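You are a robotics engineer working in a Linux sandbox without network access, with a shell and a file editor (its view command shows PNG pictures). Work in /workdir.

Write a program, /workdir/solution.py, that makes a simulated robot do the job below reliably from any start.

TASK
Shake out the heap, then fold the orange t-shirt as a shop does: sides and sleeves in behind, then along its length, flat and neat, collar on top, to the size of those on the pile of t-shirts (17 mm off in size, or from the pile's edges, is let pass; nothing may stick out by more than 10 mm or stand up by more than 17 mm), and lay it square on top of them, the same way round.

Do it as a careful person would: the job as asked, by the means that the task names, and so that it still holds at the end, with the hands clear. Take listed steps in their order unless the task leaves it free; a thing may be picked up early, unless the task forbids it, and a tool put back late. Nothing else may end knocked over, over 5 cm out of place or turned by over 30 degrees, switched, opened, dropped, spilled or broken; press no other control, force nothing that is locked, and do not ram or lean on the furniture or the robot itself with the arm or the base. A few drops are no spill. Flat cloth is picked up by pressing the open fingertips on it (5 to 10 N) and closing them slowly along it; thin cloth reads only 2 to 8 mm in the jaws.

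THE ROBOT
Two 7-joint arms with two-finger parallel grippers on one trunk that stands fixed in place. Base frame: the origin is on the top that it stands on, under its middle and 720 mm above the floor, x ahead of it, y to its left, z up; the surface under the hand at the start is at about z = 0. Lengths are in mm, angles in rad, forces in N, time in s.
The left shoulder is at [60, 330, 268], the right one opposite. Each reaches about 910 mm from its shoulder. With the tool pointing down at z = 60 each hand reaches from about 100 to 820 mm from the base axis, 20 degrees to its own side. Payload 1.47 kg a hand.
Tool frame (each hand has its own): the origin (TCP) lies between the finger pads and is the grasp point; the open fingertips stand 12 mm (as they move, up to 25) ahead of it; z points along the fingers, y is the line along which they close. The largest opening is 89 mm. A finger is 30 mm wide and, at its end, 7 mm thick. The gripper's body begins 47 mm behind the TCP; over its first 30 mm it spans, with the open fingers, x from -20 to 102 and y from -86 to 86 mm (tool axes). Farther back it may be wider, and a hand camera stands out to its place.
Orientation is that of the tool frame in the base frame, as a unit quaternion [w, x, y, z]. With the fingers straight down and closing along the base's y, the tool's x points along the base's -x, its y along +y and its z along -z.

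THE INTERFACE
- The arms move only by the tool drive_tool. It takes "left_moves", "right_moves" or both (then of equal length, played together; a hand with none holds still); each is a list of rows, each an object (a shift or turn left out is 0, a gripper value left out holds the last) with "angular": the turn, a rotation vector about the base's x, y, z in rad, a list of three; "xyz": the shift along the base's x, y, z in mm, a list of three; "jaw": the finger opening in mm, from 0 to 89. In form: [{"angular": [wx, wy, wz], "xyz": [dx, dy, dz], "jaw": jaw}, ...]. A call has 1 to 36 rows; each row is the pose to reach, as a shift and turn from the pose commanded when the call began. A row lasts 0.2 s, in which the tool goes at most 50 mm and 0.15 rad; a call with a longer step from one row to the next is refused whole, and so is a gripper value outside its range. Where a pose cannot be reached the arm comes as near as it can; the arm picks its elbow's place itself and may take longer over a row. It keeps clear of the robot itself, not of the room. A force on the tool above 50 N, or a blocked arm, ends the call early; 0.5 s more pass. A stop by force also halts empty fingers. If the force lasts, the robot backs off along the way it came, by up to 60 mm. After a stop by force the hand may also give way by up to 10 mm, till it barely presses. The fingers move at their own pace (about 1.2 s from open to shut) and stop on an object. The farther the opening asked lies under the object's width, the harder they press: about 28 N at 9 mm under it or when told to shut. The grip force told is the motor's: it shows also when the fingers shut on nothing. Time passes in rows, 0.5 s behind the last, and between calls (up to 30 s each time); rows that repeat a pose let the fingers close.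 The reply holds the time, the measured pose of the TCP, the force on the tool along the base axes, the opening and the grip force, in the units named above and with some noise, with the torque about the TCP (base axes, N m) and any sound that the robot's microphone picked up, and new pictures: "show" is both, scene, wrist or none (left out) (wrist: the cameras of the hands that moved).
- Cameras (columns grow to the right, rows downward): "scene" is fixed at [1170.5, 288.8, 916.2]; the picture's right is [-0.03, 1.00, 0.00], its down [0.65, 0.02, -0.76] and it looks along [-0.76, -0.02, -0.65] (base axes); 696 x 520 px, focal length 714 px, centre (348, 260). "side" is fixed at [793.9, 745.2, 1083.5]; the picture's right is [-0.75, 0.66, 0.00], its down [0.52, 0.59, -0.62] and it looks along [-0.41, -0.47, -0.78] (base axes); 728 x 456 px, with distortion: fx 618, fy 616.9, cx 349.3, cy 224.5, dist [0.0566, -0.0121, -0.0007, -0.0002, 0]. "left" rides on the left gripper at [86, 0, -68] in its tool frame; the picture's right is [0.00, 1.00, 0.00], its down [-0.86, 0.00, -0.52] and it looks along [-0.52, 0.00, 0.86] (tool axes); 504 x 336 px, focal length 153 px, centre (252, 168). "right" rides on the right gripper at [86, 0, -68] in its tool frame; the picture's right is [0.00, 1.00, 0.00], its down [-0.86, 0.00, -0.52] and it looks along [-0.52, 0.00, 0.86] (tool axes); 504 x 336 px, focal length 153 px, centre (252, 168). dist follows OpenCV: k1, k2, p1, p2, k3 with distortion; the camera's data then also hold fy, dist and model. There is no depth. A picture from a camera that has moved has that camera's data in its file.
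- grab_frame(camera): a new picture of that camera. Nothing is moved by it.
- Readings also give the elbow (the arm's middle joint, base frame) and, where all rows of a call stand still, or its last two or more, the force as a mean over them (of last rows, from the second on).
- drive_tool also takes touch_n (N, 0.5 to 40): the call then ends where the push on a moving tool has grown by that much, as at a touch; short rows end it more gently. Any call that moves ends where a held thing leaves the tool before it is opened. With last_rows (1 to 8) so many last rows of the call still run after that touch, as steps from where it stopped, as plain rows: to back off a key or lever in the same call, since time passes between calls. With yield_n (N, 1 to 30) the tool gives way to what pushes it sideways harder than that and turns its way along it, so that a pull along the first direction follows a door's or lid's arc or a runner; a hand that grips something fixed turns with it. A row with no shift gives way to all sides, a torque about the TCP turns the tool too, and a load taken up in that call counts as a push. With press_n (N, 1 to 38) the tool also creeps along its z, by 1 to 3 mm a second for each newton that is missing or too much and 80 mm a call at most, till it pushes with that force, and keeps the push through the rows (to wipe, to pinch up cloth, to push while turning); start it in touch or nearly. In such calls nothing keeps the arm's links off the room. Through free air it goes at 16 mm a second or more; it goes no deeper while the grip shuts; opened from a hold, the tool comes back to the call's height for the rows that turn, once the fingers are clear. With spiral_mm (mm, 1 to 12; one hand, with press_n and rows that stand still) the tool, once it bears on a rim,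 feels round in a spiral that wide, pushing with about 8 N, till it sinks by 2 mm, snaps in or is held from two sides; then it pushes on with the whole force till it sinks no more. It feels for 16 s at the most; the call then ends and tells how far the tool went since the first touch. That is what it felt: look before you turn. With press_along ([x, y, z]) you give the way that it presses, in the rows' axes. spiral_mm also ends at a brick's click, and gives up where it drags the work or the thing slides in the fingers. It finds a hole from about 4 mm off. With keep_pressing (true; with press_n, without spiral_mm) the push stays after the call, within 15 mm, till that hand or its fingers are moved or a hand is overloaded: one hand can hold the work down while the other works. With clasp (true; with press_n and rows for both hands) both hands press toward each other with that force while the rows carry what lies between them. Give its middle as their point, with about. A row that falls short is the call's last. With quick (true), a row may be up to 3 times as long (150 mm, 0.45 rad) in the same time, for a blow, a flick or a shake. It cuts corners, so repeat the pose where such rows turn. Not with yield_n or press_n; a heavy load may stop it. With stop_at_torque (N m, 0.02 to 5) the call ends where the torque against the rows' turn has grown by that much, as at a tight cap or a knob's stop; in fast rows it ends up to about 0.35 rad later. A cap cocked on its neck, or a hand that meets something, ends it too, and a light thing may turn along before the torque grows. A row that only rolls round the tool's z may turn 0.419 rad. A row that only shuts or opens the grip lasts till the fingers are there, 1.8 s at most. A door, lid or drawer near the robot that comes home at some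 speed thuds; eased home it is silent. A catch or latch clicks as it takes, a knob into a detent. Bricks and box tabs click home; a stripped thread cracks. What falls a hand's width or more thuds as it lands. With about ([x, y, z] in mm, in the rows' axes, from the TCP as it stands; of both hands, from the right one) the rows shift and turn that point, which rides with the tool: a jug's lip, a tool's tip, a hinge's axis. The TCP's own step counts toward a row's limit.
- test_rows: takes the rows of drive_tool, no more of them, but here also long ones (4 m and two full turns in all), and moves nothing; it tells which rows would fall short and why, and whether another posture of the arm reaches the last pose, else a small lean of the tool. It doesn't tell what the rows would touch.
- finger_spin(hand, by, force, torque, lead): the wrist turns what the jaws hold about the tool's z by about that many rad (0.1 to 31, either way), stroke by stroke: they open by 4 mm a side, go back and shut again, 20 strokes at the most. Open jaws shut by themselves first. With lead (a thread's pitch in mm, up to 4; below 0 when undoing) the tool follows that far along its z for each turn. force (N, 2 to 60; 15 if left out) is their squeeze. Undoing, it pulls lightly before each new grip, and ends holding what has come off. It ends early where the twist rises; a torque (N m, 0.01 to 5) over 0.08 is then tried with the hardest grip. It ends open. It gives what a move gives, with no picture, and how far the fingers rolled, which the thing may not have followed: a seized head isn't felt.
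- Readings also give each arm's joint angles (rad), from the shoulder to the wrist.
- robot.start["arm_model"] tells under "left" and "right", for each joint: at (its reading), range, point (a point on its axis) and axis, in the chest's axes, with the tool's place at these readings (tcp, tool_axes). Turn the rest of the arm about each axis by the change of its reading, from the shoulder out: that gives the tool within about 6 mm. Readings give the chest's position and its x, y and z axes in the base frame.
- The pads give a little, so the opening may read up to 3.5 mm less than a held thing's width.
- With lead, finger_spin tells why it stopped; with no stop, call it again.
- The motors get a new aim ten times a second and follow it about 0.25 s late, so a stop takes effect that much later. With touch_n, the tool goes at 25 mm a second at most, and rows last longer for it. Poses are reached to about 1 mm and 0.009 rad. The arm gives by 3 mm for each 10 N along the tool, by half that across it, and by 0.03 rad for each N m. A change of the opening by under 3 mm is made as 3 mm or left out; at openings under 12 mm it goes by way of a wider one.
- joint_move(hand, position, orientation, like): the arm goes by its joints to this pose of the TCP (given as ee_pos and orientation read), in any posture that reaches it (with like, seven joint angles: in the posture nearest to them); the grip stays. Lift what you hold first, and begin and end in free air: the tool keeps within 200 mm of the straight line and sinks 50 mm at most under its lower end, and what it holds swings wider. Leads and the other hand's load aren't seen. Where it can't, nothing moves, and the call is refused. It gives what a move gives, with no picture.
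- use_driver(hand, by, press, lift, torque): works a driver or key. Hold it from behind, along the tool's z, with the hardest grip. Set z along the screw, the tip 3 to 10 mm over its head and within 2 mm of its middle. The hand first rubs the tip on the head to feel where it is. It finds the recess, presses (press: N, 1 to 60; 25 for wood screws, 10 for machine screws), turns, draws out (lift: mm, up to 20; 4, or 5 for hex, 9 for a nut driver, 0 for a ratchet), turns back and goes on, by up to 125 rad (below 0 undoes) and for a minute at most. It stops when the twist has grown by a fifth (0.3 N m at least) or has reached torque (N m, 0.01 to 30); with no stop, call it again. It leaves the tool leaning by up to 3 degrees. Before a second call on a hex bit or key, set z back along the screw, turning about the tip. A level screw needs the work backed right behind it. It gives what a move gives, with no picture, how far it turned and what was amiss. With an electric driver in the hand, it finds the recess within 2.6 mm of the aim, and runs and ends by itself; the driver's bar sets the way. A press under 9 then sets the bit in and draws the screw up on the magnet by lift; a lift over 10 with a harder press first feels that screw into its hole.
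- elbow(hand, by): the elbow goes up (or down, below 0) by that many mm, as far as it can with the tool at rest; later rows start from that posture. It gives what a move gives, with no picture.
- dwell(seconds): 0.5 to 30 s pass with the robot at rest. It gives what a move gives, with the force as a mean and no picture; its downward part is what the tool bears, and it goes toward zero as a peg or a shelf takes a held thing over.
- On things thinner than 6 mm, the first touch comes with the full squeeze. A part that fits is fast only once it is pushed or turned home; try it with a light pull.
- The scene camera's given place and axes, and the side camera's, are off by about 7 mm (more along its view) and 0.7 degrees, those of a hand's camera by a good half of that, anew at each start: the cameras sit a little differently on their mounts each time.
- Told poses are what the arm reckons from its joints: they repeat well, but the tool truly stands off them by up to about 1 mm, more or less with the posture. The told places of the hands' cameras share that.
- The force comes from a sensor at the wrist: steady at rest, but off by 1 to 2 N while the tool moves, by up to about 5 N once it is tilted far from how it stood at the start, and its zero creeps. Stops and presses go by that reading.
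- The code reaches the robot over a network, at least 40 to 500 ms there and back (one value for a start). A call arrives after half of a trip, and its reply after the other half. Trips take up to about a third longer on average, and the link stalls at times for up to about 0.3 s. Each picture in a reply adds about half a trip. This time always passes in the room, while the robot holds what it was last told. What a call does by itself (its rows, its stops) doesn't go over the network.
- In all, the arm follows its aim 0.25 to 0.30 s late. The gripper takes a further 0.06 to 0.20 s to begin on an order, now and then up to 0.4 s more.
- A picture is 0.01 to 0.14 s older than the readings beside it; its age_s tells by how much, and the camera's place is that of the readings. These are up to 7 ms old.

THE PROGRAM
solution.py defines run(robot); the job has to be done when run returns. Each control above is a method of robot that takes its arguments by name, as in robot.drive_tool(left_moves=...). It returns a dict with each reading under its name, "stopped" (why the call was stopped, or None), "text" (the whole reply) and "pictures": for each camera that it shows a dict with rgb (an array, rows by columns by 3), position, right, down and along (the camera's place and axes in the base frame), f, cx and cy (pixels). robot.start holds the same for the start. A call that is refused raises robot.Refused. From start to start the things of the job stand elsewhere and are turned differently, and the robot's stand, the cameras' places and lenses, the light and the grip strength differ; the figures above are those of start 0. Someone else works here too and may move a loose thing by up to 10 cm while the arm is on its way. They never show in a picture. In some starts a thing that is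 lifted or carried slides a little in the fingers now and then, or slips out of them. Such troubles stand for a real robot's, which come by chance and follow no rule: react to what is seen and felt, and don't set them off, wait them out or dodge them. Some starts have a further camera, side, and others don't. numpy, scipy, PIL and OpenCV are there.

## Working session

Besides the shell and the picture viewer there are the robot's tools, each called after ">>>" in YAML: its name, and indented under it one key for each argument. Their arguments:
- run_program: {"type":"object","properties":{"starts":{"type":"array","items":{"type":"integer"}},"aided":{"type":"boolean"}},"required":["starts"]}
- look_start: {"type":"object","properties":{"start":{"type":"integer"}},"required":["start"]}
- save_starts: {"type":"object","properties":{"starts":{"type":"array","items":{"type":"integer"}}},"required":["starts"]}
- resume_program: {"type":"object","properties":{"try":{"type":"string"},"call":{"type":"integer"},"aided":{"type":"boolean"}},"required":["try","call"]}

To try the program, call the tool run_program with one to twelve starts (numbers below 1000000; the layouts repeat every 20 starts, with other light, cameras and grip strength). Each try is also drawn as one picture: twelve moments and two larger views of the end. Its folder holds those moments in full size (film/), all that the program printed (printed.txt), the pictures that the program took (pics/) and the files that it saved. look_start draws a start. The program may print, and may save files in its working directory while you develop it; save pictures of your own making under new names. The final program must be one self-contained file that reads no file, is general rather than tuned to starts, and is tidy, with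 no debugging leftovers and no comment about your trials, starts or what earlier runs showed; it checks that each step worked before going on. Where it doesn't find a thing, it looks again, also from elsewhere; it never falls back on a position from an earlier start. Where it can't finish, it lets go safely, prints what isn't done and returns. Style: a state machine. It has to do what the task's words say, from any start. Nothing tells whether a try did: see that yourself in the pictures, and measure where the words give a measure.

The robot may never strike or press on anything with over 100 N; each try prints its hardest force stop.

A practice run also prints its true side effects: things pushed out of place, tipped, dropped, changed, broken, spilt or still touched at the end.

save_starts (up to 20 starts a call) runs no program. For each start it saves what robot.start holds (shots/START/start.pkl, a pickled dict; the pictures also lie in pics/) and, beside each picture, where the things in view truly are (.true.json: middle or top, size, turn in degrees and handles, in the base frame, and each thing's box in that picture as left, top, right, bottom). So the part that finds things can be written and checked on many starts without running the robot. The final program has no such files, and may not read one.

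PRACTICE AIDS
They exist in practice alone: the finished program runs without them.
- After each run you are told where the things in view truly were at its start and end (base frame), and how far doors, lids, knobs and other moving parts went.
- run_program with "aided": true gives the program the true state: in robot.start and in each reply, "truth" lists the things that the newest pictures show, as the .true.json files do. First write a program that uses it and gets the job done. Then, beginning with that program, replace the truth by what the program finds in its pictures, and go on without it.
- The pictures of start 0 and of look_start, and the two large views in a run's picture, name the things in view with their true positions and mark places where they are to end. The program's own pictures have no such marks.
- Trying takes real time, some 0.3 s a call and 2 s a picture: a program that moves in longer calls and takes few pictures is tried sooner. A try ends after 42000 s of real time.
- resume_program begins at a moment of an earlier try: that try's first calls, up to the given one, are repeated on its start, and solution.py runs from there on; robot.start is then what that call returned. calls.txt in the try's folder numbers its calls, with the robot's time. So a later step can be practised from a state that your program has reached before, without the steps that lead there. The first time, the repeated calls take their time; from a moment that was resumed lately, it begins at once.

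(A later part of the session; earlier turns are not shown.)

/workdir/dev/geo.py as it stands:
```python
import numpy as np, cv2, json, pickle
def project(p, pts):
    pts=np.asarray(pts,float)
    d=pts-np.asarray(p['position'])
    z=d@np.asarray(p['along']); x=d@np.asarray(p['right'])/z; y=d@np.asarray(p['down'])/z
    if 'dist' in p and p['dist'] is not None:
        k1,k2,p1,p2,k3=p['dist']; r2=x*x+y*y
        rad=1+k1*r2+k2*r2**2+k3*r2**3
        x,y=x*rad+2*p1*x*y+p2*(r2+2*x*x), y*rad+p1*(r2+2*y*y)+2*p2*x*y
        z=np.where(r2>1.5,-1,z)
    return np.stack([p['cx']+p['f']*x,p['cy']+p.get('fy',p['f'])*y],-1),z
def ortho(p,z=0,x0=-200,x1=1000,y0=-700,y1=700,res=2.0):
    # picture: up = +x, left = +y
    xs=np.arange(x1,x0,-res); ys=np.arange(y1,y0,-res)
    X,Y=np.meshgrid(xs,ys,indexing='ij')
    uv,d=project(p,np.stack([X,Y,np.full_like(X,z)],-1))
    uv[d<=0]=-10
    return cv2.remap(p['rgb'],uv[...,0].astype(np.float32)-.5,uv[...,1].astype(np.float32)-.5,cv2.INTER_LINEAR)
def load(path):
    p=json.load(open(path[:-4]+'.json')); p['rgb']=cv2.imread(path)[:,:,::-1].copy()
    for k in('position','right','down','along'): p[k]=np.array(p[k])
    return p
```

```bash
cd /workdir; cat src/h_job.py; cat dev/x4.py dev/xlib.py dev/trace.py dev/build.sh
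```

```text
# ---------------------------------------------------------------- handling cloth

HOLDING = 0.6            # the least opening that means cloth in the jaws


class Handling:
    """Carries out planned tracks: takes the cloth, carries it and lets it go."""

    def __init__(self, hands, eyes):
        self.hands, self.eyes = hands, eyes
        self.keys = {}

    def holds(self):
        return all(HOLDING < self.hands.width(hand) < 34 for hand in self.keys)

    def _go(self, pick, paces, **options):
        return self.hands.follow({hand: np.array(pick(keys)) for hand, keys in self.keys.items()}, paces, **options)

    def take(self, plan, patch):
        """Presses the fingertips on the cloth, closes them along it and lifts it a little."""
        if plan.margin < TIGHTEST:
            raise Setback("the hands have no room to take the shirt there")
        self.keys = {hand: keys.copy() for hand, keys in plan.keys.items()}
        self.hands.travel(plan.starts)
        if any(has_moved(patch, self.eyes.snap(hand)) for hand in self.keys):
            raise Setback("the shirt has been moved")
        if self._go(lambda k: [raised(k[1], 22), raised(k[1], 8), k[1]], (STEADY, 8, 4)):
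            raise Setback("a hand met something on its way down")
        self.hands.press(self.keys)
        for hand, keys in self.keys.items():
            keys[1:4, 2] += self.hands.fingertips(hand)[2] - keys[1, 2]

        def closing(k):
            steps = np.linspace(k[2], k[3], 5)
            steps[1:4, 7] = np.maximum(steps[1:4, 7], 13)
            return [*steps, k[3], k[3], raised(k[3], 4), raised(k[3], 22)]

        self._go(closing, 10)
        if not self.holds():
            self._go(lambda k: [raised(k[3], GIVE), raised(k[2], GIVE), raised(k[1], GIVE), k[0]], (10, 4, 8, STEADY))
            raise Setback("the fingers did not catch the cloth")

    def carry(self, first, last, paces):
        """Goes through these keys of the track; tells whether the cloth is still in every hand."""
        while first <= last:
            stopped = self._go(lambda k: k[first:last + 1], np.atleast_1d(paces)[first - last - 1:])
            if not stopped:
                break
            if "left the tool" not in stopped:
                raise Setback(f"a hand was stopped ({stopped})")
            hand, keys = next(iter(self.keys.items()))
            here, legs = self.hands.fingertips(hand), keys[first - 1:last + 1, :3]
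            first += int(np.argmin(length(legs[:-1] - here) + length(legs[1:] - here) - length(np.diff(legs, axis=0))))
        return self.holds()

    def spread(self, index, slack=10.0, most=420.0):
        """Draws the hands apart till the cloth between them is taut, and keeps that span for the rest of the track."""
        def set_span(span):
            left, right = (self.keys[hand][index:, :2] for hand in HANDS)
            apart = unit(left - right) * (span - length(left[0] - right[0])) / 2
            left += apart
            right -= apart

        set_span(most)
        self._go(lambda k: [k[index]], 5, touch_n=3)
        span = length(self.hands.fingertips("left") - self.hands.fingertips("right")) - slack
        set_span(span)
        self._go(lambda k: [k[index]], STEADY)
        return span

    def release(self):
        held = self.holds()
        self._go(lambda k: [k[-3], k[-3], k[-2], raised(k[-2], 30), k[-1]], (3, FAST, 12, 15, FAST))
        self.keys = {}
        if not held:
            raise Setback("the shirt slipped from the fingers")

    def let_go(self):
        """Lowers whatever the hands still hold, opens them and takes them up."""
        holding = [hand for hand in self.keys if HOLDING < self.hands.width(hand) < 34]
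        self.keys = {}
        if holding:
            drops = {hand: max(self.hands.fingertips(hand)[2] - PILE_TOP - 30, 0) for hand in holding}
            shares = np.linspace(0, 1, int(max(drops.values()) / FAST) + 2)[1:]
            self.hands.drive({hand: [{"xyz": [0.0, 0.0, -float(drop * share)]} for share in shares] for hand, drop in drops.items()})
            self.hands.set_jaws(50, holding)
        self.hands.rise(HOVER + 30)


# ---------------------------------------------------------------- the job

class Job:
    """The state machine. Each state looks, acts on what it sees, and names the next state."""

    def __init__(self, robot):
        self.planner = Planner(robot.start)
        self.hands = Hands(robot, self.planner)
        self.eyes = Eyes(robot, self.hands, self.planner)
        self.cloth = Handling(self.hands, self.eyes)
        self.places = Places(self.planner)
        self.pile = self.patch = self.hem = self.body = self.laid = None
        self.shakes = self.lifts = 0
        self.folded = []

    def run(self):
        state, setbacks = "survey", 0
        while state != "done":
            try:
                state = getattr(self, state)()
            except Setback as setback:
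                print(f"{state}: {setback}")
                self.cloth.let_go()
                setbacks += 1
                if setbacks > 5:
                    return
                state = {"shake_out": "inspect", "spread": "inspect", "open_sleeves": "inspect"}.get(state, state)
        self.hands.travel({hand: self.planner.rests[hand][0] for hand in HANDS})

    def look_at_pile(self, near):
        for _ in range(2):
            pile = find_pile(self.eyes.look(near, 240)[0], near)
            if pile is not None and length(pile.origin - near) < 40:
                self.pile = pile
                self.planner.pile = Box(pile.origin, pile.angle, pile.size + 20, PILE_TOP)
                return
            near = near if pile is None else pile.origin
        raise Setback("the pile is not to be seen")

    def look_at_shirt(self, centre=None, size=None, z=3.0):
        """Looks from straight above, and once more if the shirt is not where it was expected."""
        for _ in range(3):
            if centre is None:
                low, high = self.patch.outline.min(0), self.patch.outline.max(0)
                centre, size = (low + high) / 2, (high - low).max()
            patch = find_shirt(self.eyes.look(centre, size), self.eyes.room.table, self.pile, centre, z=z)
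            if patch is None:
                raise Setback("the shirt is not to be seen")
            self.patch = patch
            if length(patch.outline - centre).max() < 0.75 * size + 60:
                break
            centre = None
        return self.patch

    def survey(self):
        views = self.eyes.survey()
        chart = Chart([400, 0], 600, 5.0)
        pixels = [view.project(at_height(chart.points, PILE_TOP)) for view in views]
        yellow = sum(view.sample(view.yellow, p) for view, p in zip(views, pixels))
        top = chart.blob(chart.opened((yellow > 1.5) & (self.eyes.room.table.distance(chart.points) < 0), 25))
        if top is None:
            raise Setback("the pile is not to be seen")
        self.look_at_pile(top.centre)
        self.patch = find_shirt(views, self.eyes.room.table, self.pile, [400, 0], 600, step=3.0)
        if self.patch is None:
            raise Setback("the shirt is not to be seen")
        self.expected = None, None
        return "inspect"

    def inspect(self):
        patch = self.look_at_shirt(*self.expected)
        self.expected = None, None
        hems = find_hems(patch)
        if self.laid is not None:
            hems = [hem for hem in hems if abs(wrap(hem[1].angle - self.laid.angle)) < 0.4] or [(0, self.laid)]
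        if not hems or not self.shakes:
            return "shake_out"
        self.hem = hems[0][1]
        if self.laid is None:
            return "spread"
        self.body, self.laid = fit_body(patch, self.hem), None
        if patch.print_area > 800 or not body_lies_open(self.body):
            return "spread"
        if not sleeves_lie_open(patch, self.body) and self.lifts < 2:
            return "open_sleeves"
        self.folded = []
        return "fold_sides"

    def shake_out(self):
        tips = tip_pairs(self.patch)[0]
        place, plan = self.places.plan_shaking(tips, np.array([way_in(self.patch, tip) for tip in tips]))
        self.cloth.take(plan, self.patch)
        self.expected = place.world([TIPS_HANG / 2, 0]), 450
        self.shake_and_lay(max(length(tips[0] - tips[1]) - 56, 290), 3)
        self.shakes += 1
        return "inspect"

    def shake_and_lay(self, span, times):
        left, right = (self.cloth.keys[hand][5:, :2] for hand in HANDS)
        apart = unit(left - right) * (span - length(left - right))[:, None] / 2
        left += apart
        right -= apart
        if self.cloth.carry(4, 5, FAST):
            self.cloth.spread(5)
            self.hands.shake([0, 0, -100], times)
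        self.cloth.carry(6, 7, (FAST, STEADY))
        self.cloth.release()

    def spread(self):
        grips = hem_grips(self.patch, self.hem)
        place, plan = self.places.plan_spreading(grips, self.hem.angle, self.patch.print_area > 800)
        self.cloth.take(plan, self.patch)
        self.expected = place.world([BODY_LENGTH / 2, 0]), 480
        self.shake_and_lay(length(grips[0] - grips[1]) - 10, 2)
        self.laid, self.lifts = place, 0
        return "inspect"

    def open_sleeves(self):
        self.lifts += 1
        jobs = [shoulder_tracks(self.body, end_points(self.patch, self.body, np.array(SIDES) * grip, 1)) for grip in SHOULDER_GRIPS]
        self.cloth.take(self.planner.best_plan(jobs, 6 * np.arange(len(jobs)))[0], self.patch)
        self.expected, self.laid = (self.body.world([BODY_LENGTH / 2, 0]), 480), self.body
        self.cloth.carry(4, 5, (FAST, STEADY))
        self.cloth.release()
        return "inspect"

    def fold_sides(self):
        if self.folded:
            patch = self.look_at_shirt(self.body.world([BODY_LENGTH / 2, 0]), 440, z=5.0)
            self.body = fit_strip(patch, self.body, self.folded)
        todo = [side for side in SIDES if side not in self.folded]
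        if not todo:
            return "fold_length"
        side = min(todo, key=lambda s: self.pile.distance(self.body.world([BODY_LENGTH / 2, s * BODY_WIDTH / 2])))
        stations = np.arange(34, 120, 4.0)
        inside = self.eyes.room.table.distance(self.body.world(grid(stations, [side * BODY_WIDTH / 2]))) < -16
        station = stations[np.argmax(inside)]
        edge = np.array([station, np.nanmedian(self.patch.extent(self.body, station + np.array([-8, 0, 8]), 1, side))])
        self.fold(flap_tracks(self.body, edge, sleeve_end(self.patch, self.body, side), side * FOLDED_WIDTH / 2, 6 + 6 * len(self.folded)))
        self.folded.append(side)
        return "fold_sides"

    def fold(self, tracks):
        self.cloth.take(self.planner.best_plan([tracks])[0], self.patch)
        self.cloth.carry(4, 6, min(STEADY, length(tracks[-1][6, :2] - tracks[-1][4, :2]) / 9))
        self.cloth.release()

    def fold_length(self):
        strip = self.body
        hems = strip.local(hem_grips(self.patch, strip, 24))
        batch = Frame(strip.origin[None], np.array([strip.angle]))
        drag = max(DRAGS, key=lambda d: self.places.length_scores(batch, strip.reach, d)[0])
        self.fold(hem_over_tracks(strip, hems, strip.reach, drag))
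        self.body = Body(strip.world([strip.reach / 2 - drag, 0]), strip.angle, strip.width, strip.reach / 2)
        return "stack"

    def stack(self):
        self.look_at_pile(self.pile.origin)
        patch = self.look_at_shirt(self.body.world([self.body.reach / 2, 0]), 240, z=10.0)
        packet = square_up(patch, self.body.angle)
        jobs = stack_jobs(packet, self.pile, *packet_grips(packet.size))
        self.cloth.take(self.planner.best_plan(jobs, orders=[HANDS])[0], patch)
        self.cloth.carry(4, 7, (STEADY, STEADY, STEADY, 22))
        self.cloth.release()
        return "check"

    def check(self):
        self.look_at_shirt(self.pile.origin, 240, z=PILE_TOP + 10)
        return "done"


def run(robot):
    Job(robot).run()
RUNS=[62,67,87,49,51,55,48,25,33,26,30,39]
LIMIT=8000
I=RUNS.index(start_no()) if start_no() in RUNS else start_no()%12
SHOW={'on':False}
_drive=Hands.drive
def _d(s,rows,**o):
    if SHOW['on'] and not o.get('press_n'): o['show']='wrist'
    return _drive(s,rows,**o)
Hands.drive=_d
_look=Job.look_at_shirt
def look(self,*a,**k):
    p=_look(self,*a,**k); return p
def scan(job,tag,F):
    job.hands.robot.say('SCAN',tag); job.eyes.sidestep(job.eyes.looking); return report(job,tag,F,truth_of(job,(job.eyes.looking,'scene')))
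_moved=has_moved
_take=Handling.take
def take(self,plan,patch):
    tr=self.hands.travel
    def travel(g): tr(g); self.hands.robot.say('TEST',self.hands.falls_short(self.keys))
    self.hands.travel=travel
    try: _take(self,plan,patch)
    finally: del self.hands.travel
    for h in self.keys: self.hands.robot.grab_frame(camera=h)
    self.hands.robot.say('JAWS',[self.hands.width(h) for h in self.keys])
Handling.take=take
def sleeves_lie_open(p,b): return True
EDGES=[(Pinch(36,8,24,2.5),Pinch(28,6,24,0,.45,6)),(Pinch(30,4,17,2.5),Pinch(26,-1,17,0,.45,6)),(Pinch(36,8,24,2.5),Pinch(28,6,24,0,.7,14)),(Pinch(30,4,17,2.5),Pinch(26,-1,17,0,.7,14))]
STRIPS=[(Pinch(42,10,28,1,.1),Pinch(30,8,28,0,.45,6)),(Pinch(34,4,19,1,.1),Pinch(28,0,19,0,.45,6)),(Pinch(42,10,28,1,.1),Pinch(30,8,28,0,.7,14)),(Pinch(34,4,19,1,.1),Pinch(28,0,19,0,.7,14))]
def release_shown(job):
    SHOW['on']=True; c=job.cloth
    try:
        held=c.holds(); c._go(lambda k:[k[-3],k[-3]],(3,FAST)); c._go(lambda k:[k[-2],raised(k[-2],30)],(12,15)); SHOW['on']=False; c._go(lambda k:[k[-1]],FAST); c.keys={}
        if not held: job.hands.robot.say('SLIPPED')
    finally: SHOW['on']=False
def do_fold(job,jobs,costs=None):
    plan,n=job.planner.best_plan(jobs,25*np.arange(len(jobs)) if costs is None else costs); job.hands.robot.say('JOB',n); tr=jobs[n]
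    job.cloth.take(plan,job.patch); SHOW['on']=True
    try: job.cloth.carry(4,6,min(STEADY,length(tr[-1][6,:2]-tr[-1][4,:2])/9))
    finally: SHOW['on']=False
    release_shown(job)
def fold_sides(self):
    say=self.hands.robot.say
    if self.folded:
        patch=self.look_at_shirt(self.body.world([220,0]),440,z=5.); self.body=fit_strip(patch,self.body,self.folded)
    b=self.body; scan(self,f'sides{len(self.folded)}',b)
    todo=[s for s in SIDES if s not in self.folded]
    if not todo: return 'fold_length'
    side=min(todo,key=lambda s:self.pile.distance(b.world([220,s*159]))); n=len(self.folded)
    edges=[(np.array([st,np.nanmedian(self.patch.extent(b,st+np.array([-8,0,8]),1,side))]),.2*(st-30)) for st in (30,55,85,120)]
    edges=[e for e in edges if self.eyes.room.table.distance(b.world(e[0]))<-16]; cuffs=sleeve_grips(self.patch,b,side)
    v0,v1=(I+2*n)%4,(I+1+n)%4; jobs=[]; costs=[]; used=[]
    def tr(e,v,base):
        t=fold_track(*EDGES[v],b.world(e),b.world([e[0],side*FOLDED_WIDTH/2]),base)
        if self.pile.distance(b.world(e))<-14: t[:5,2]+=PILE_TOP
        return t
    for k,vs in enumerate(((v0,v1),(v0%2,v1%2))):
        for (e0,c0),(e1,c1) in itertools.product(edges,cuffs):
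            jobs.append([tr(e0,vs[0],6),tr(e1,vs[1],6+6*n)]); costs.append(20*k+c0+.6*c1); used.append((vs,np.round([e0,e1]).tolist()))
    rough=self.planner.promises([np.array(r) for r in zip(*jobs)])-np.array(costs); few=sorted(set(np.argsort(-rough)[:5])|{0})
    say('SIDE',side,[used[i] for i in few])
    do_fold(self,[jobs[i] for i in few],np.array(costs)[few]); self.folded.append(side); return 'fold_sides'
Job.fold_sides=fold_sides
def fold_length(self):
    g=globals(); v=(I+I//4)%4; strip=self.body; hems=strip.local(hem_grips(self.patch,strip,24)); batch=Frame(strip.origin[None],np.array([strip.angle]))
    drag=max(DRAGS,key=lambda d:self.places.length_scores(batch,strip.reach,d)[0]); self.hands.robot.say('HALF variant',v,'drag',drag); jobs=[]
    for w in(v,v%2): g['TAKE_STRIP'],g['DROP_STRIP']=STRIPS[w]; jobs.append(hem_over_tracks(strip,hems,strip.reach,drag))
    do_fold(self,jobs)
    self.body=Body(strip.world([strip.reach/2-drag,0]),strip.angle,strip.width,strip.reach/2); return 'stack'
Job.fold_length=fold_length
def stack(self):
    g=globals(); self.look_at_pile(self.pile.origin)
    patch=self.look_at_shirt(self.body.world([self.body.reach/2,0]),240,z=10.); packet=square_up(patch,self.body.angle); scan(self,'packet',packet)
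    end,lean=(1,-1)[I%2],(.45,.9)[I//2%2]
    for end,lean in((end,lean),(end,.45),(-end,.45)):
        g['DROP_PACKET']=Pinch(40,0,30,0,lean,20); grips,inw=packet_grips(packet.size,end); grips=end_points(patch,packet,np.array(grips)[:,1],end)
        plan=self.planner.best_plan(stack_jobs(packet,self.pile,list(grips),inw),orders=[HANDS])[0]
        if plan.margin>=TIGHTEST: break
    self.hands.robot.say('STACK end',end,'lean',lean); self.held=grips
    self.cloth.take(plan,patch); SHOW['on']=True
    try:
        for i in(4,5,6,7): self.cloth.carry(i,i,STEADY if i<7 else 22); self.hands.robot.grab_frame(camera='scene')
    finally: SHOW['on']=False
    release_shown(self); return 'check'
Job.stack=stack
def check(self):
    self.look_at_shirt(self.pile.origin,240,z=PILE_TOP+15); scan(self,'stacked',self.pile); self.hands.robot.grab_frame(camera='scene')
    for rnd,(share,opening) in enumerate(((.85,0),(-.85,60))):
        tr=[]
        for a,b in self.held:
            P=self.pile.world([a*share,b]); k=key(P,PILE_TOP+30,self.pile.angle+rnd*np.pi/2,opening=opening); tr.append(track(raised(k,90),k,k,k,k,k,k,raised(k,90)))
        plan=self.planner.best_plan([tr],tries=0)[0]
        if plan.margin>TIGHTEST and _time.time()-self.hands.robot._t<LIMIT+300:
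            c=self.cloth; c.keys=plan.keys; self.hands.travel(plan.starts); self.hands.set_jaws(opening); c._go(lambda k:[k[1]],20)
            for _ in range(2): self.hands.drive({h:[{}]*4 for h in HANDS},press_n=10,press_along=[0.,0.,-1.])
            self.hands.robot.say('PAT',[np.round(self.hands.fingertips(h)).tolist() for h in HANDS],[np.round(self.hands.force(h)[2]) for h in HANDS])
            c._go(lambda k:[k[0]],30); c.keys={}; self.look_at_shirt(self.pile.origin,240,z=PILE_TOP+15); scan(self,'patted',self.pile)
    return 'done'
Job.check=check
_spread=Job.spread
def spread(self):
    self.n_spread=getattr(self,'n_spread',0)+1
    if self.n_spread>2 and self.body is not None and self.patch.print_area<800: self.folded=[]; return 'fold_sides'
    return _spread(self)
Job.spread=spread
# ======== experiment helpers
def truth_of(job,cams=('scene','left','right')):
    for c in cams:
        r=job.hands.robot.grab_frame(camera=c)
        for t in r.get('truth') or []:
            if t['name'].startswith('orange'): return t
def report(job,tag,F,t=None):
    t=t or truth_of(job)
    if t is None: job.hands.robot.say('TRUE',tag,'none'); return None
    P=np.array(t['own_corners']+[t['neck']],float); L=np.column_stack([F.local(P),P[:,2]])
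    L=np.vstack([L[:2][np.argsort(-L[:2,1])],L[2:4][np.argsort(-L[2:4,1])],L[4:]])
    job.hands.robot.say('TRUE',tag,np.round(L).astype(int).tolist(),'top',t['top_z'],'open',t['lies_open']); return L
def true_body(t):
    P=np.array(t['own_corners'],float)[:,:2]; o=P[:2].mean(0); n=np.array(t['neck'],float)[:2]
    return Body(o,heading(n-o),length(P[0]-P[1]),length(n-o)+20)
def true_tips(t,F):
    L=F.local(np.array(t['own_corners'],float)[2:]); return dict(zip(SIDES,L[np.argsort(-L[:,1])]))

# ======== development only
import sys as _sys
def _trace(robot):
    say=robot.say
    r1=lambda v:np.round(v,1).tolist() if not isinstance(v,str) else v
    def wrap_state(name):
        f=getattr(Job,name)
        def g(self):
            say('STATE',name,'t',self.hands.reading.get('t'),'real',round(_time.time()-robot._t))
            if _time.time()-robot._t>LIMIT and name not in('check',): say('out of time'); return 'done'
            try: return f(self)
            except Setback as e: say('SETBACK',name,e); raise
        setattr(Job,name,g)
    for n in STATES: wrap_state(n)
    take=Handling.take
    def take2(self,plan,patch,*a,**k):
        say('PLAN',why(self.hands.planner,plan),'from',[np.round(t[3,:2]).tolist() for t in plan.keys.values()],'to',[np.round(t[-4,:2]).tolist() for t in plan.keys.values()],'lean/pitch',[np.round(t[[3,-4],4:6],2).ravel().tolist() for t in plan.keys.values()])
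        return take(self,plan,patch,*a,**k)
    Handling.take=take2
    look=Job.look_at_shirt
    def look2(self,*a,**k):
        p=look(self,*a,**k); np.savez_compressed(f'patch{robot._n:03d}.npz',outline=p.outline,z=k.get('z',3.))
        say('LOOK area',round(p.area),'print',round(p.print_area)); return p
    Job.look_at_shirt=look2
    for name in('fit_body','fit_strip','square_up'):
        def mk(name,f):
            def g(*a,**k):
                b=f(*a,**k); say(name,{n:r1(np.degrees(v) if n=='angle' else v) for n,v in vars(b).items()}); return b
            return g
        globals()[name]=mk(name,globals()[name])
STATES=['survey','inspect','shake_out','spread','open_sleeves','fold_sides','fold_length','stack','check']
LIMIT=4200
def variant(s): pass
def run(robot):
    robot=Logged(robot); variant(start_no()); _trace(robot)
    Job(robot).run()
#!/bin/sh
# build.sh out [extra files]
out=$1; shift
cat /workdir/dev/head.py /workdir/src/?_*.py /workdir/dev/logwrap.py /workdir/dev/whyhook.py /workdir/dev/trace.py "$@" > $out
```

```bash
cd /workdir; cat dev/ends.py dev/strip.py dev/says.py dev/calls.py dev/seq.py; ls runs | tail -14; ls runs/012_start51 runs/012_start51/film; python3 dev/says.py 'runs/012_start51' | cut -c1-220
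```

```text
"""ends.py out run... : the last overhead look and the last scene/side views, cut round the pile"""
import sys; sys.path.insert(0,'/workdir/dev')
from strip import *
import re
def pile_of(E):
    for e in E:
        if e['call']=='say' and e['text'].startswith('square_up'): d=eval(e['text'][10:]); 
        if e['call']=='say' and e['text'].startswith('STATE inspect'): return np.array(d['origin']),np.radians(d['angle'])
rows=[]
for d in sys.argv[2:]:
    E,F=picfiles(d); c,a=pile_of(E); row=[]
    L=[l for l in looks(d) if l[1]=='check'][:1]
    st=[l for l in looks(d) if l[1]=='stack'][-1:]
    for n,state,f,o,z in st:
        cc=(o.min(0)+o.max(0))/2; row.append(top(load(f),cc,330,.8,12,0))
    for n,state,f,o,z in L:
        im=top(load(f),c,330,.8,52,a); k=lambda v:int(round((165-v)/.8))
        cv2.rectangle(im,(k(94.5),k(114.5)),(k(-94.5),k(-114.5)),(255,255,0),1); cv2.putText(im,d.split('start')[-1],(2,14),0,.5,(255,255,255),1); row.append(im)
    sc=[f for n,g in F.items() for f in g if f.endswith('scene.png') and n>L[0][0]][:1]
    for f in sc:
        p=load(f); uv,zz=project(p,np.array([c[0],c[1],50.])); r=int(p['f']*170/zz); u,v=map(int,uv)
        im=cv2.getRectSubPix(p['rgb'],(2*r,2*r),(u,v)); row.append(cv2.resize(im,(412,412),interpolation=cv2.INTER_CUBIC))
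    rows.append(np.hstack(row+[row[0]*0]*(3-len(row))))
rows+= [rows[0]*0]*(len(rows)%2)
cv2.imwrite(sys.argv[1],np.vstack(rows) if len(rows)<=4 else np.vstack([np.hstack(rows[i:i+2]) for i in range(0,len(rows),2)]))
"""strip.py out.png size res first run... : overhead view at each LOOK"""
import sys,glob,json,os; sys.path.insert(0,'/workdir/dev')
import numpy as np,cv2
from geo import project
def picfiles(d):
    """call number -> picture files"""
    files=sorted(glob.glob(d+'/pics/*.png')); groups={}
    for f in files: groups.setdefault(os.path.basename(f)[:3],[]).append(f)
    E=[json.loads(l) for l in open(d+'/log.jsonl')]; calls=[e for e in E if e['call']!='say' and e['r'].get('pics')]
    return E,{e['n']:g for e,g in zip(calls,groups.values())}
def load(f):
    p=json.load(open(f[:-4]+'.json')); p['rgb']=cv2.imread(f); return p
def top(p,c,size,res,z=3,ang=0):
    t=(np.arange(int(size/res))+.5)*res-size/2; A,B=np.meshgrid(-t,-t,indexing='ij'); ca,sa=np.cos(ang),np.sin(ang)
    uv,zz=project(p,np.stack([c[0]+A*ca-B*sa,c[1]+A*sa+B*ca,np.full(A.shape,z)],-1)); uv=(uv-.5).astype('f')
    return cv2.remap(p['rgb'],uv,None,cv2.INTER_CUBIC)
def looks(d):
    E,F=picfiles(d); out=[]; state=''
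    for e in E:
        if e['call']=='say' and e['text'].startswith('STATE'): state=e['text'].split()[1]
        if e['call']=='say' and e['text'].startswith('LOOK'):
            z=np.load(f"{d}/patch{e['n']:03d}.npz"); out.append((e['n'],state,F[e['n']-1][0],z['outline'],float(z['z'])))
    return out
if __name__=='__main__':
    out,size,res,sel=sys.argv[1],float(sys.argv[2]),float(sys.argv[3]),eval('np.s_['+sys.argv[4]+']'); rows=[]
    for d in sys.argv[5:]:
        row=[]
        for n,state,f,o,z in looks(d)[sel]:
            c=(o.min(0)+o.max(0))/2; im=top(load(f),c,size,res,z)
            if os.environ.get('OUT'): cv2.polylines(im,[np.round(((c-o)[:,::-1]+size/2)/res).astype('i4')],True,(255,255,0),1)
            cv2.putText(im,f"{d.split('start')[-1]}:{n} {state}",(2,12),0,.45,(255,255,255),1); row.append(im)
        if row: rows.append(row)
    if os.environ.get('COLS'):
        k=int(os.environ['COLS']); a=sum(rows,[]); rows=[a[i:i+k] for i in range(0,len(a),k)]
    w=max(map(len,rows)); cv2.imwrite(out,np.vstack([np.hstack(r+[r[0]*0]*(w-len(r))) for r in rows]))
import sys,json,glob
for pat in sys.argv[1:]:
  for d in sorted(glob.glob(pat)):
    print('==',d)
    for l in open(d+'/log.jsonl'):
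        e=json.loads(l)
        if e['call']=='say': print(' ',e['n'],e['text'].replace(', ',',').replace('.0,',',').replace('.0]',']')[:260])
        elif e['r'].get('stopped') or 'refused' in e['r']: print(' ',e['n'],'  !',(e['r'].get('stopped') or e['r']['refused'])[:110])
import sys,json,numpy as np
d,a,b=sys.argv[1],int(sys.argv[2]),int(sys.argv[3])
for l in open(d+'/log.jsonl'):
    e=json.loads(l)
    if not a<=e['n']<=b: continue
    if e['call']=='say': print('   ',e['text'][:200]); continue
    r=e['r']; k=e['args']; o={x:y for x,y in k.items() if 'moves' not in x and x not in('like','orientation','position','press_along')}
    n=max([len(v) for x,v in k.items() if 'moves' in x]+[0])
    if e['call'] in('grab_frame','test_rows') or 'refused' in r: continue
    f=lambda v:' '.join(f'{x:.0f}' for x in v)
    print(e['n'],e['call'][:5],n,''.join(x[0] for x in k if 'moves' in x),o or '','t',r['t'],'|',' | '.join(f"{f(r[h+'_ee_pos'])} F {f(r[h+'_wrist_force'])} w {r[h+'_width']}" for h in('left','right')),(r.get('stopped') or '')[:70])
"""seq.py out run first last cam [scale] [crop x0,y0,x1,y1] : the pictures of one camera between two calls"""
import sys,os; sys.path.insert(0,'/workdir/dev')
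from strip import *
def seq(d,a,b,cams,crop=None,k=1.):
    E,F=picfiles(d); out=[]
    for cam in cams:
        for n,g in F.items():
            for f in g:
                if a<=n<=b and f.endswith(cam+'.png'):
                    im=cv2.imread(f)
                    if crop: im=im[crop[1]:crop[3],crop[0]:crop[2]]
                    im=cv2.resize(im,None,fx=k,fy=k,interpolation=cv2.INTER_CUBIC); cv2.putText(im,f"{d.split('start')[-1]}:{n} {cam}",(2,12),0,.45,(255,255,255),1); out.append(im)
    return out
def sheet(ims,cols,out):
    h=max(i.shape[0] for i in ims); w=max(i.shape[1] for i in ims)
    ims=[np.pad(i,((0,h-i.shape[0]),(0,w-i.shape[1]),(0,0))) for i in ims]; ims+=[ims[0]*0]*(-len(ims)%cols)
    cv2.imwrite(out,np.vstack([np.hstack(ims[i:i+cols]) for i in range(0,len(ims),cols)]))
011_start82
011_start87
012_start25
012_start26
012_start30
012_start33
012_start39
012_start48
012_start49
012_start51
012_start55
012_start62
012_start67
012_start87
runs/012_start51:
calls.txt
film
film.png
log.jsonl
patch023.npz
patch044.npz
patch065.npz
patch087.npz
patch093.npz
patch116.npz
patch141.npz
patch170.npz
pics
printed.txt
solution.py

runs/012_start51/film:
00_0s.png
01_20s.png
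02_51s.png
03_70s.png
04_114s.png
05_139s.png
06_184s.png
07_219s.png
08_258s.png
09_330s.png
10_349s.png
11_371s.png
== runs/012_start51
  0 STATE survey t 0.0 real 0
  20 square_up {'origin': [267.7,-190.1],'angle': 18.1,'size': [215,177.8],'top': 0.0}
  20 square_up {'origin': [267.7,-190.1],'angle': 18.1,'size': [215,178],'top': 0.0}
  20 STATE inspect t 35.3 real 141
  23 LOOK area 31792 print 0
  23 STATE shake_out t 39.1 real 160
  23 PLAN 30/-3 lr  from [[358,95],[547,37]] to [[170,49],[460,-212]] lean/pitch [[0,-0,0,-0],[0,-0,0,-0]]
  26 TEST None
  33 JAWS [6.5,4.3]
  35   ! stopped in row 12 (right hand): the force on the tool changed by as much as was asked; the commanded pose now 
  39 STATE inspect t 79.8 real 2447
  44 LOOK area 81565 print 680
  44 STATE spread t 86.0 real 2477
  44 PLAN 12/85 lr  from [[329,172],[536,-22]] to [[525,164],[438,-105]] lean/pitch [[0,0,0.45,-0],[0,0.01,-0.46,-0.07]]
  47 TEST None
  54 JAWS [3.2,3.2]
  56   ! stopped in row 6 (left hand): the force on the tool changed by as much as was asked; the commanded pose now li
  60 STATE inspect t 142.1 real 3698
  65 LOOK area 144706 print 0
  65 fit_body {'origin': [497.5,34.1],'angle': 165.1,'width': 326,'reach': 429.4}
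  65 STATE fold_sides t 153.0 real 3752
  65 SCAN sides0
  68 TRUE sides0 [[12,160,1],[-5,-146,8],[328,191,3],[312,-227,1],[419,-6,2]] top 35.0 open 0.95
  68 SIDE 1 [((0,1),[[30,164],[310,216]]),((0,1),[[30,164],[292,214]]),((0,1),[[30,164],[328,212]]),((0,1),[[30,164],[346,204]]),((0,1),[[55,164],[310,216]])]
  68 JOB 0
  68 PLAN 6/1 rl  from [[433,-93],[147,-79]] to [[456,-6],[201,124]] lean/pitch [[0,0,0.45,0],[0,-0.21,0.45,0]]
  71 TEST None
  78 JAWS [2.9,3.2]
  82 STATE fold_sides t 181.8 real 4395
  87 LOOK area 113301 print 0
  87 fit_strip {'origin': [503.2,33.8],'angle': 166.3,'width': 183,'reach': 434.4}
  87 SCAN sides1
  90 TRUE sides1 [[16,38,18],[-3,-143,8],[321,0,22],[312,-233,1],[424,-12,2]] top 32.0 open 0.75
  90 SIDE -1 [((2,2),[[55,-160],[306,-242]]),((2,2),[[55,-160],[324,-236]]),((2,2),[[55,-160],[342,-222]]),((2,2),[[85,-160],[324,-236]]),((2,2),[[85,-160],[342,-222]]),((0,0),[[55,-160],[270,-216]])]
  90 JOB 5
  90 PLAN 12/43 rl  from [[482,179],[286,285]] to [[462,98],[240,94]] lean/pitch [[0,0,-0.45,0],[0,0,-0.45,0]]
  90 SETBACK fold_sides the arms have no clear way
  90 STATE fold_sides t 194.3 real 4464
  93 LOOK area 113267 print 0
  93 fit_strip {'origin': [501.7,34.2],'angle': 166.3,'width': 183,'reach': 432.4}
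  93 SCAN sides1
  96 TRUE sides1 [[14,38,18],[-5,-143,8],[320,0,22],[311,-233,1],[423,-12,2]] top 32.0 open 0.75
  96 SIDE -1 [((2,2),[[55,-160],[307,-242]]),((2,2),[[55,-160],[325,-232]]),((2,2),[[55,-160],[343,-220]]),((2,2),[[85,-160],[325,-232]]),((0,0),[[55,-160],[289,-234]]),((0,0),[[55,-160],[271,-216]])]
  96 JOB 1
  96 PLAN 3/18 lr r:room 3@9.0 from [[480,179],[236,314]] to [[461,99],[182,92]] lean/pitch [[0,0.28,0.7,-0],[0,-0.47,-0.63,0.17]]
  100 TEST None
  107 JAWS [2.3,2.9]
  111 STATE fold_sides t 244.8 real 5203
  116 LOOK area 80593 print 0
  116 fit_strip {'origin': [506.3,38],'angle': 166.6,'width': 192.2,'reach': 433.8}
  116 SCAN sides2
  119 TRUE sides2 [[18,43,18],[2,-38,16],[311,21,28],[320,16,19],[424,-12,2]] top 45.0 open 0.54
  119 STATE fold_length t 258.2 real 5266
  119 HALF variant 1 drag 200.0
  119 JOB 0
  119 PLAN 10/1 rl  from [[471,-24],[507,105]] to [[297,17],[328,148]] lean/pitch [[-0.1,0.21,0.51,0.16],[-0.1,-0.24,0.4,-0.28]]
  122 TEST None
  129 JAWS [2.9,3.2]
  133 STATE stack t 285.8 real 5823
  138 square_up {'origin': [267.8,-189.6],'angle': 17.9,'size': [214.4,177.9],'top': 0.0}
  138 square_up {'origin': [267.8,-189.6],'angle': 18,'size': [214.4,178],'top': 0.0}
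  141 LOOK area 42608 print 0
  141 square_up {'origin': [378.4,75.6],'angle': 171.5,'size': [234.4,193.6],'top': 0.0}
  141 SCAN packet
  144 TRUE packet [[74,43,15],[79,-37,24],[1,19,24],[8,13,18],[106,-17,2]] top 41.0 open 0.29
  144 STACK end -1 lean 0.45
  144 PLAN 10/6 lr  from [[474,131],[450,-5]] to [[164,-151],[211,-281]] lean/pitch [[0.25,0.21,-0.13,0.55],[0.22,-0.28,-0.28,-0.65]]
  147 TEST None
  154 JAWS [7.2,6.8]
  165 STATE check t 357.7 real 7081
  170 LOOK area 42185 print 0
  170 SCAN stacked
  173 TRUE stacked [[57,43,45],[41,-44,57],[26,-4,54],[20,-9,52],[115,10,43]] top 81.0 open 0.3
```

```bash
cd /workdir; python3 dev/ends.py view/ends.png runs/012_start51 runs/012_start87 runs/012_start62 runs/012_start39; cat shots/11/pics/000_scene.true.json | head -c 2500
```

```text
{"time_s": 0.0, "things": [{"name": "orange t-shirt", "centre": [450.0, 73.0, 32.0], "corners": [[333.0, 105.0, 4.0], [340.0, 49.0, 4.0], [562.0, 11.0, 8.0], [555.0, 101.0, 2.0]], "top_z": 111.0, "own_corners": [[392.0, 19.0, 1.0], [443.0, 71.0, 1.0], [551.0, 27.0, 1.0], [359.0, 98.0, 1.0]], "lies_open": 0.21, "neck": [530.0, 108.0, 5.0], "box": [378, 344, 558, 520]}, {"name": "folded yellow t-shirt", "centre": [269.0, -192.0, 31.0], "size": [189.0, 229.0, 21.0], "yaw": -74.0, "tilt": 0, "foot_top_z": [21.0, 42.0], "box": [59, 319, 286, 501]}, {"name": "folded grey t-shirt", "centre": [277.0, -194.0, 10.0], "size": [189.0, 229.0, 21.0], "yaw": -76.0, "tilt": 0, "foot_top_z": [-2.0, 22.0], "box": [63, 399, 286, 520]}]}
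```

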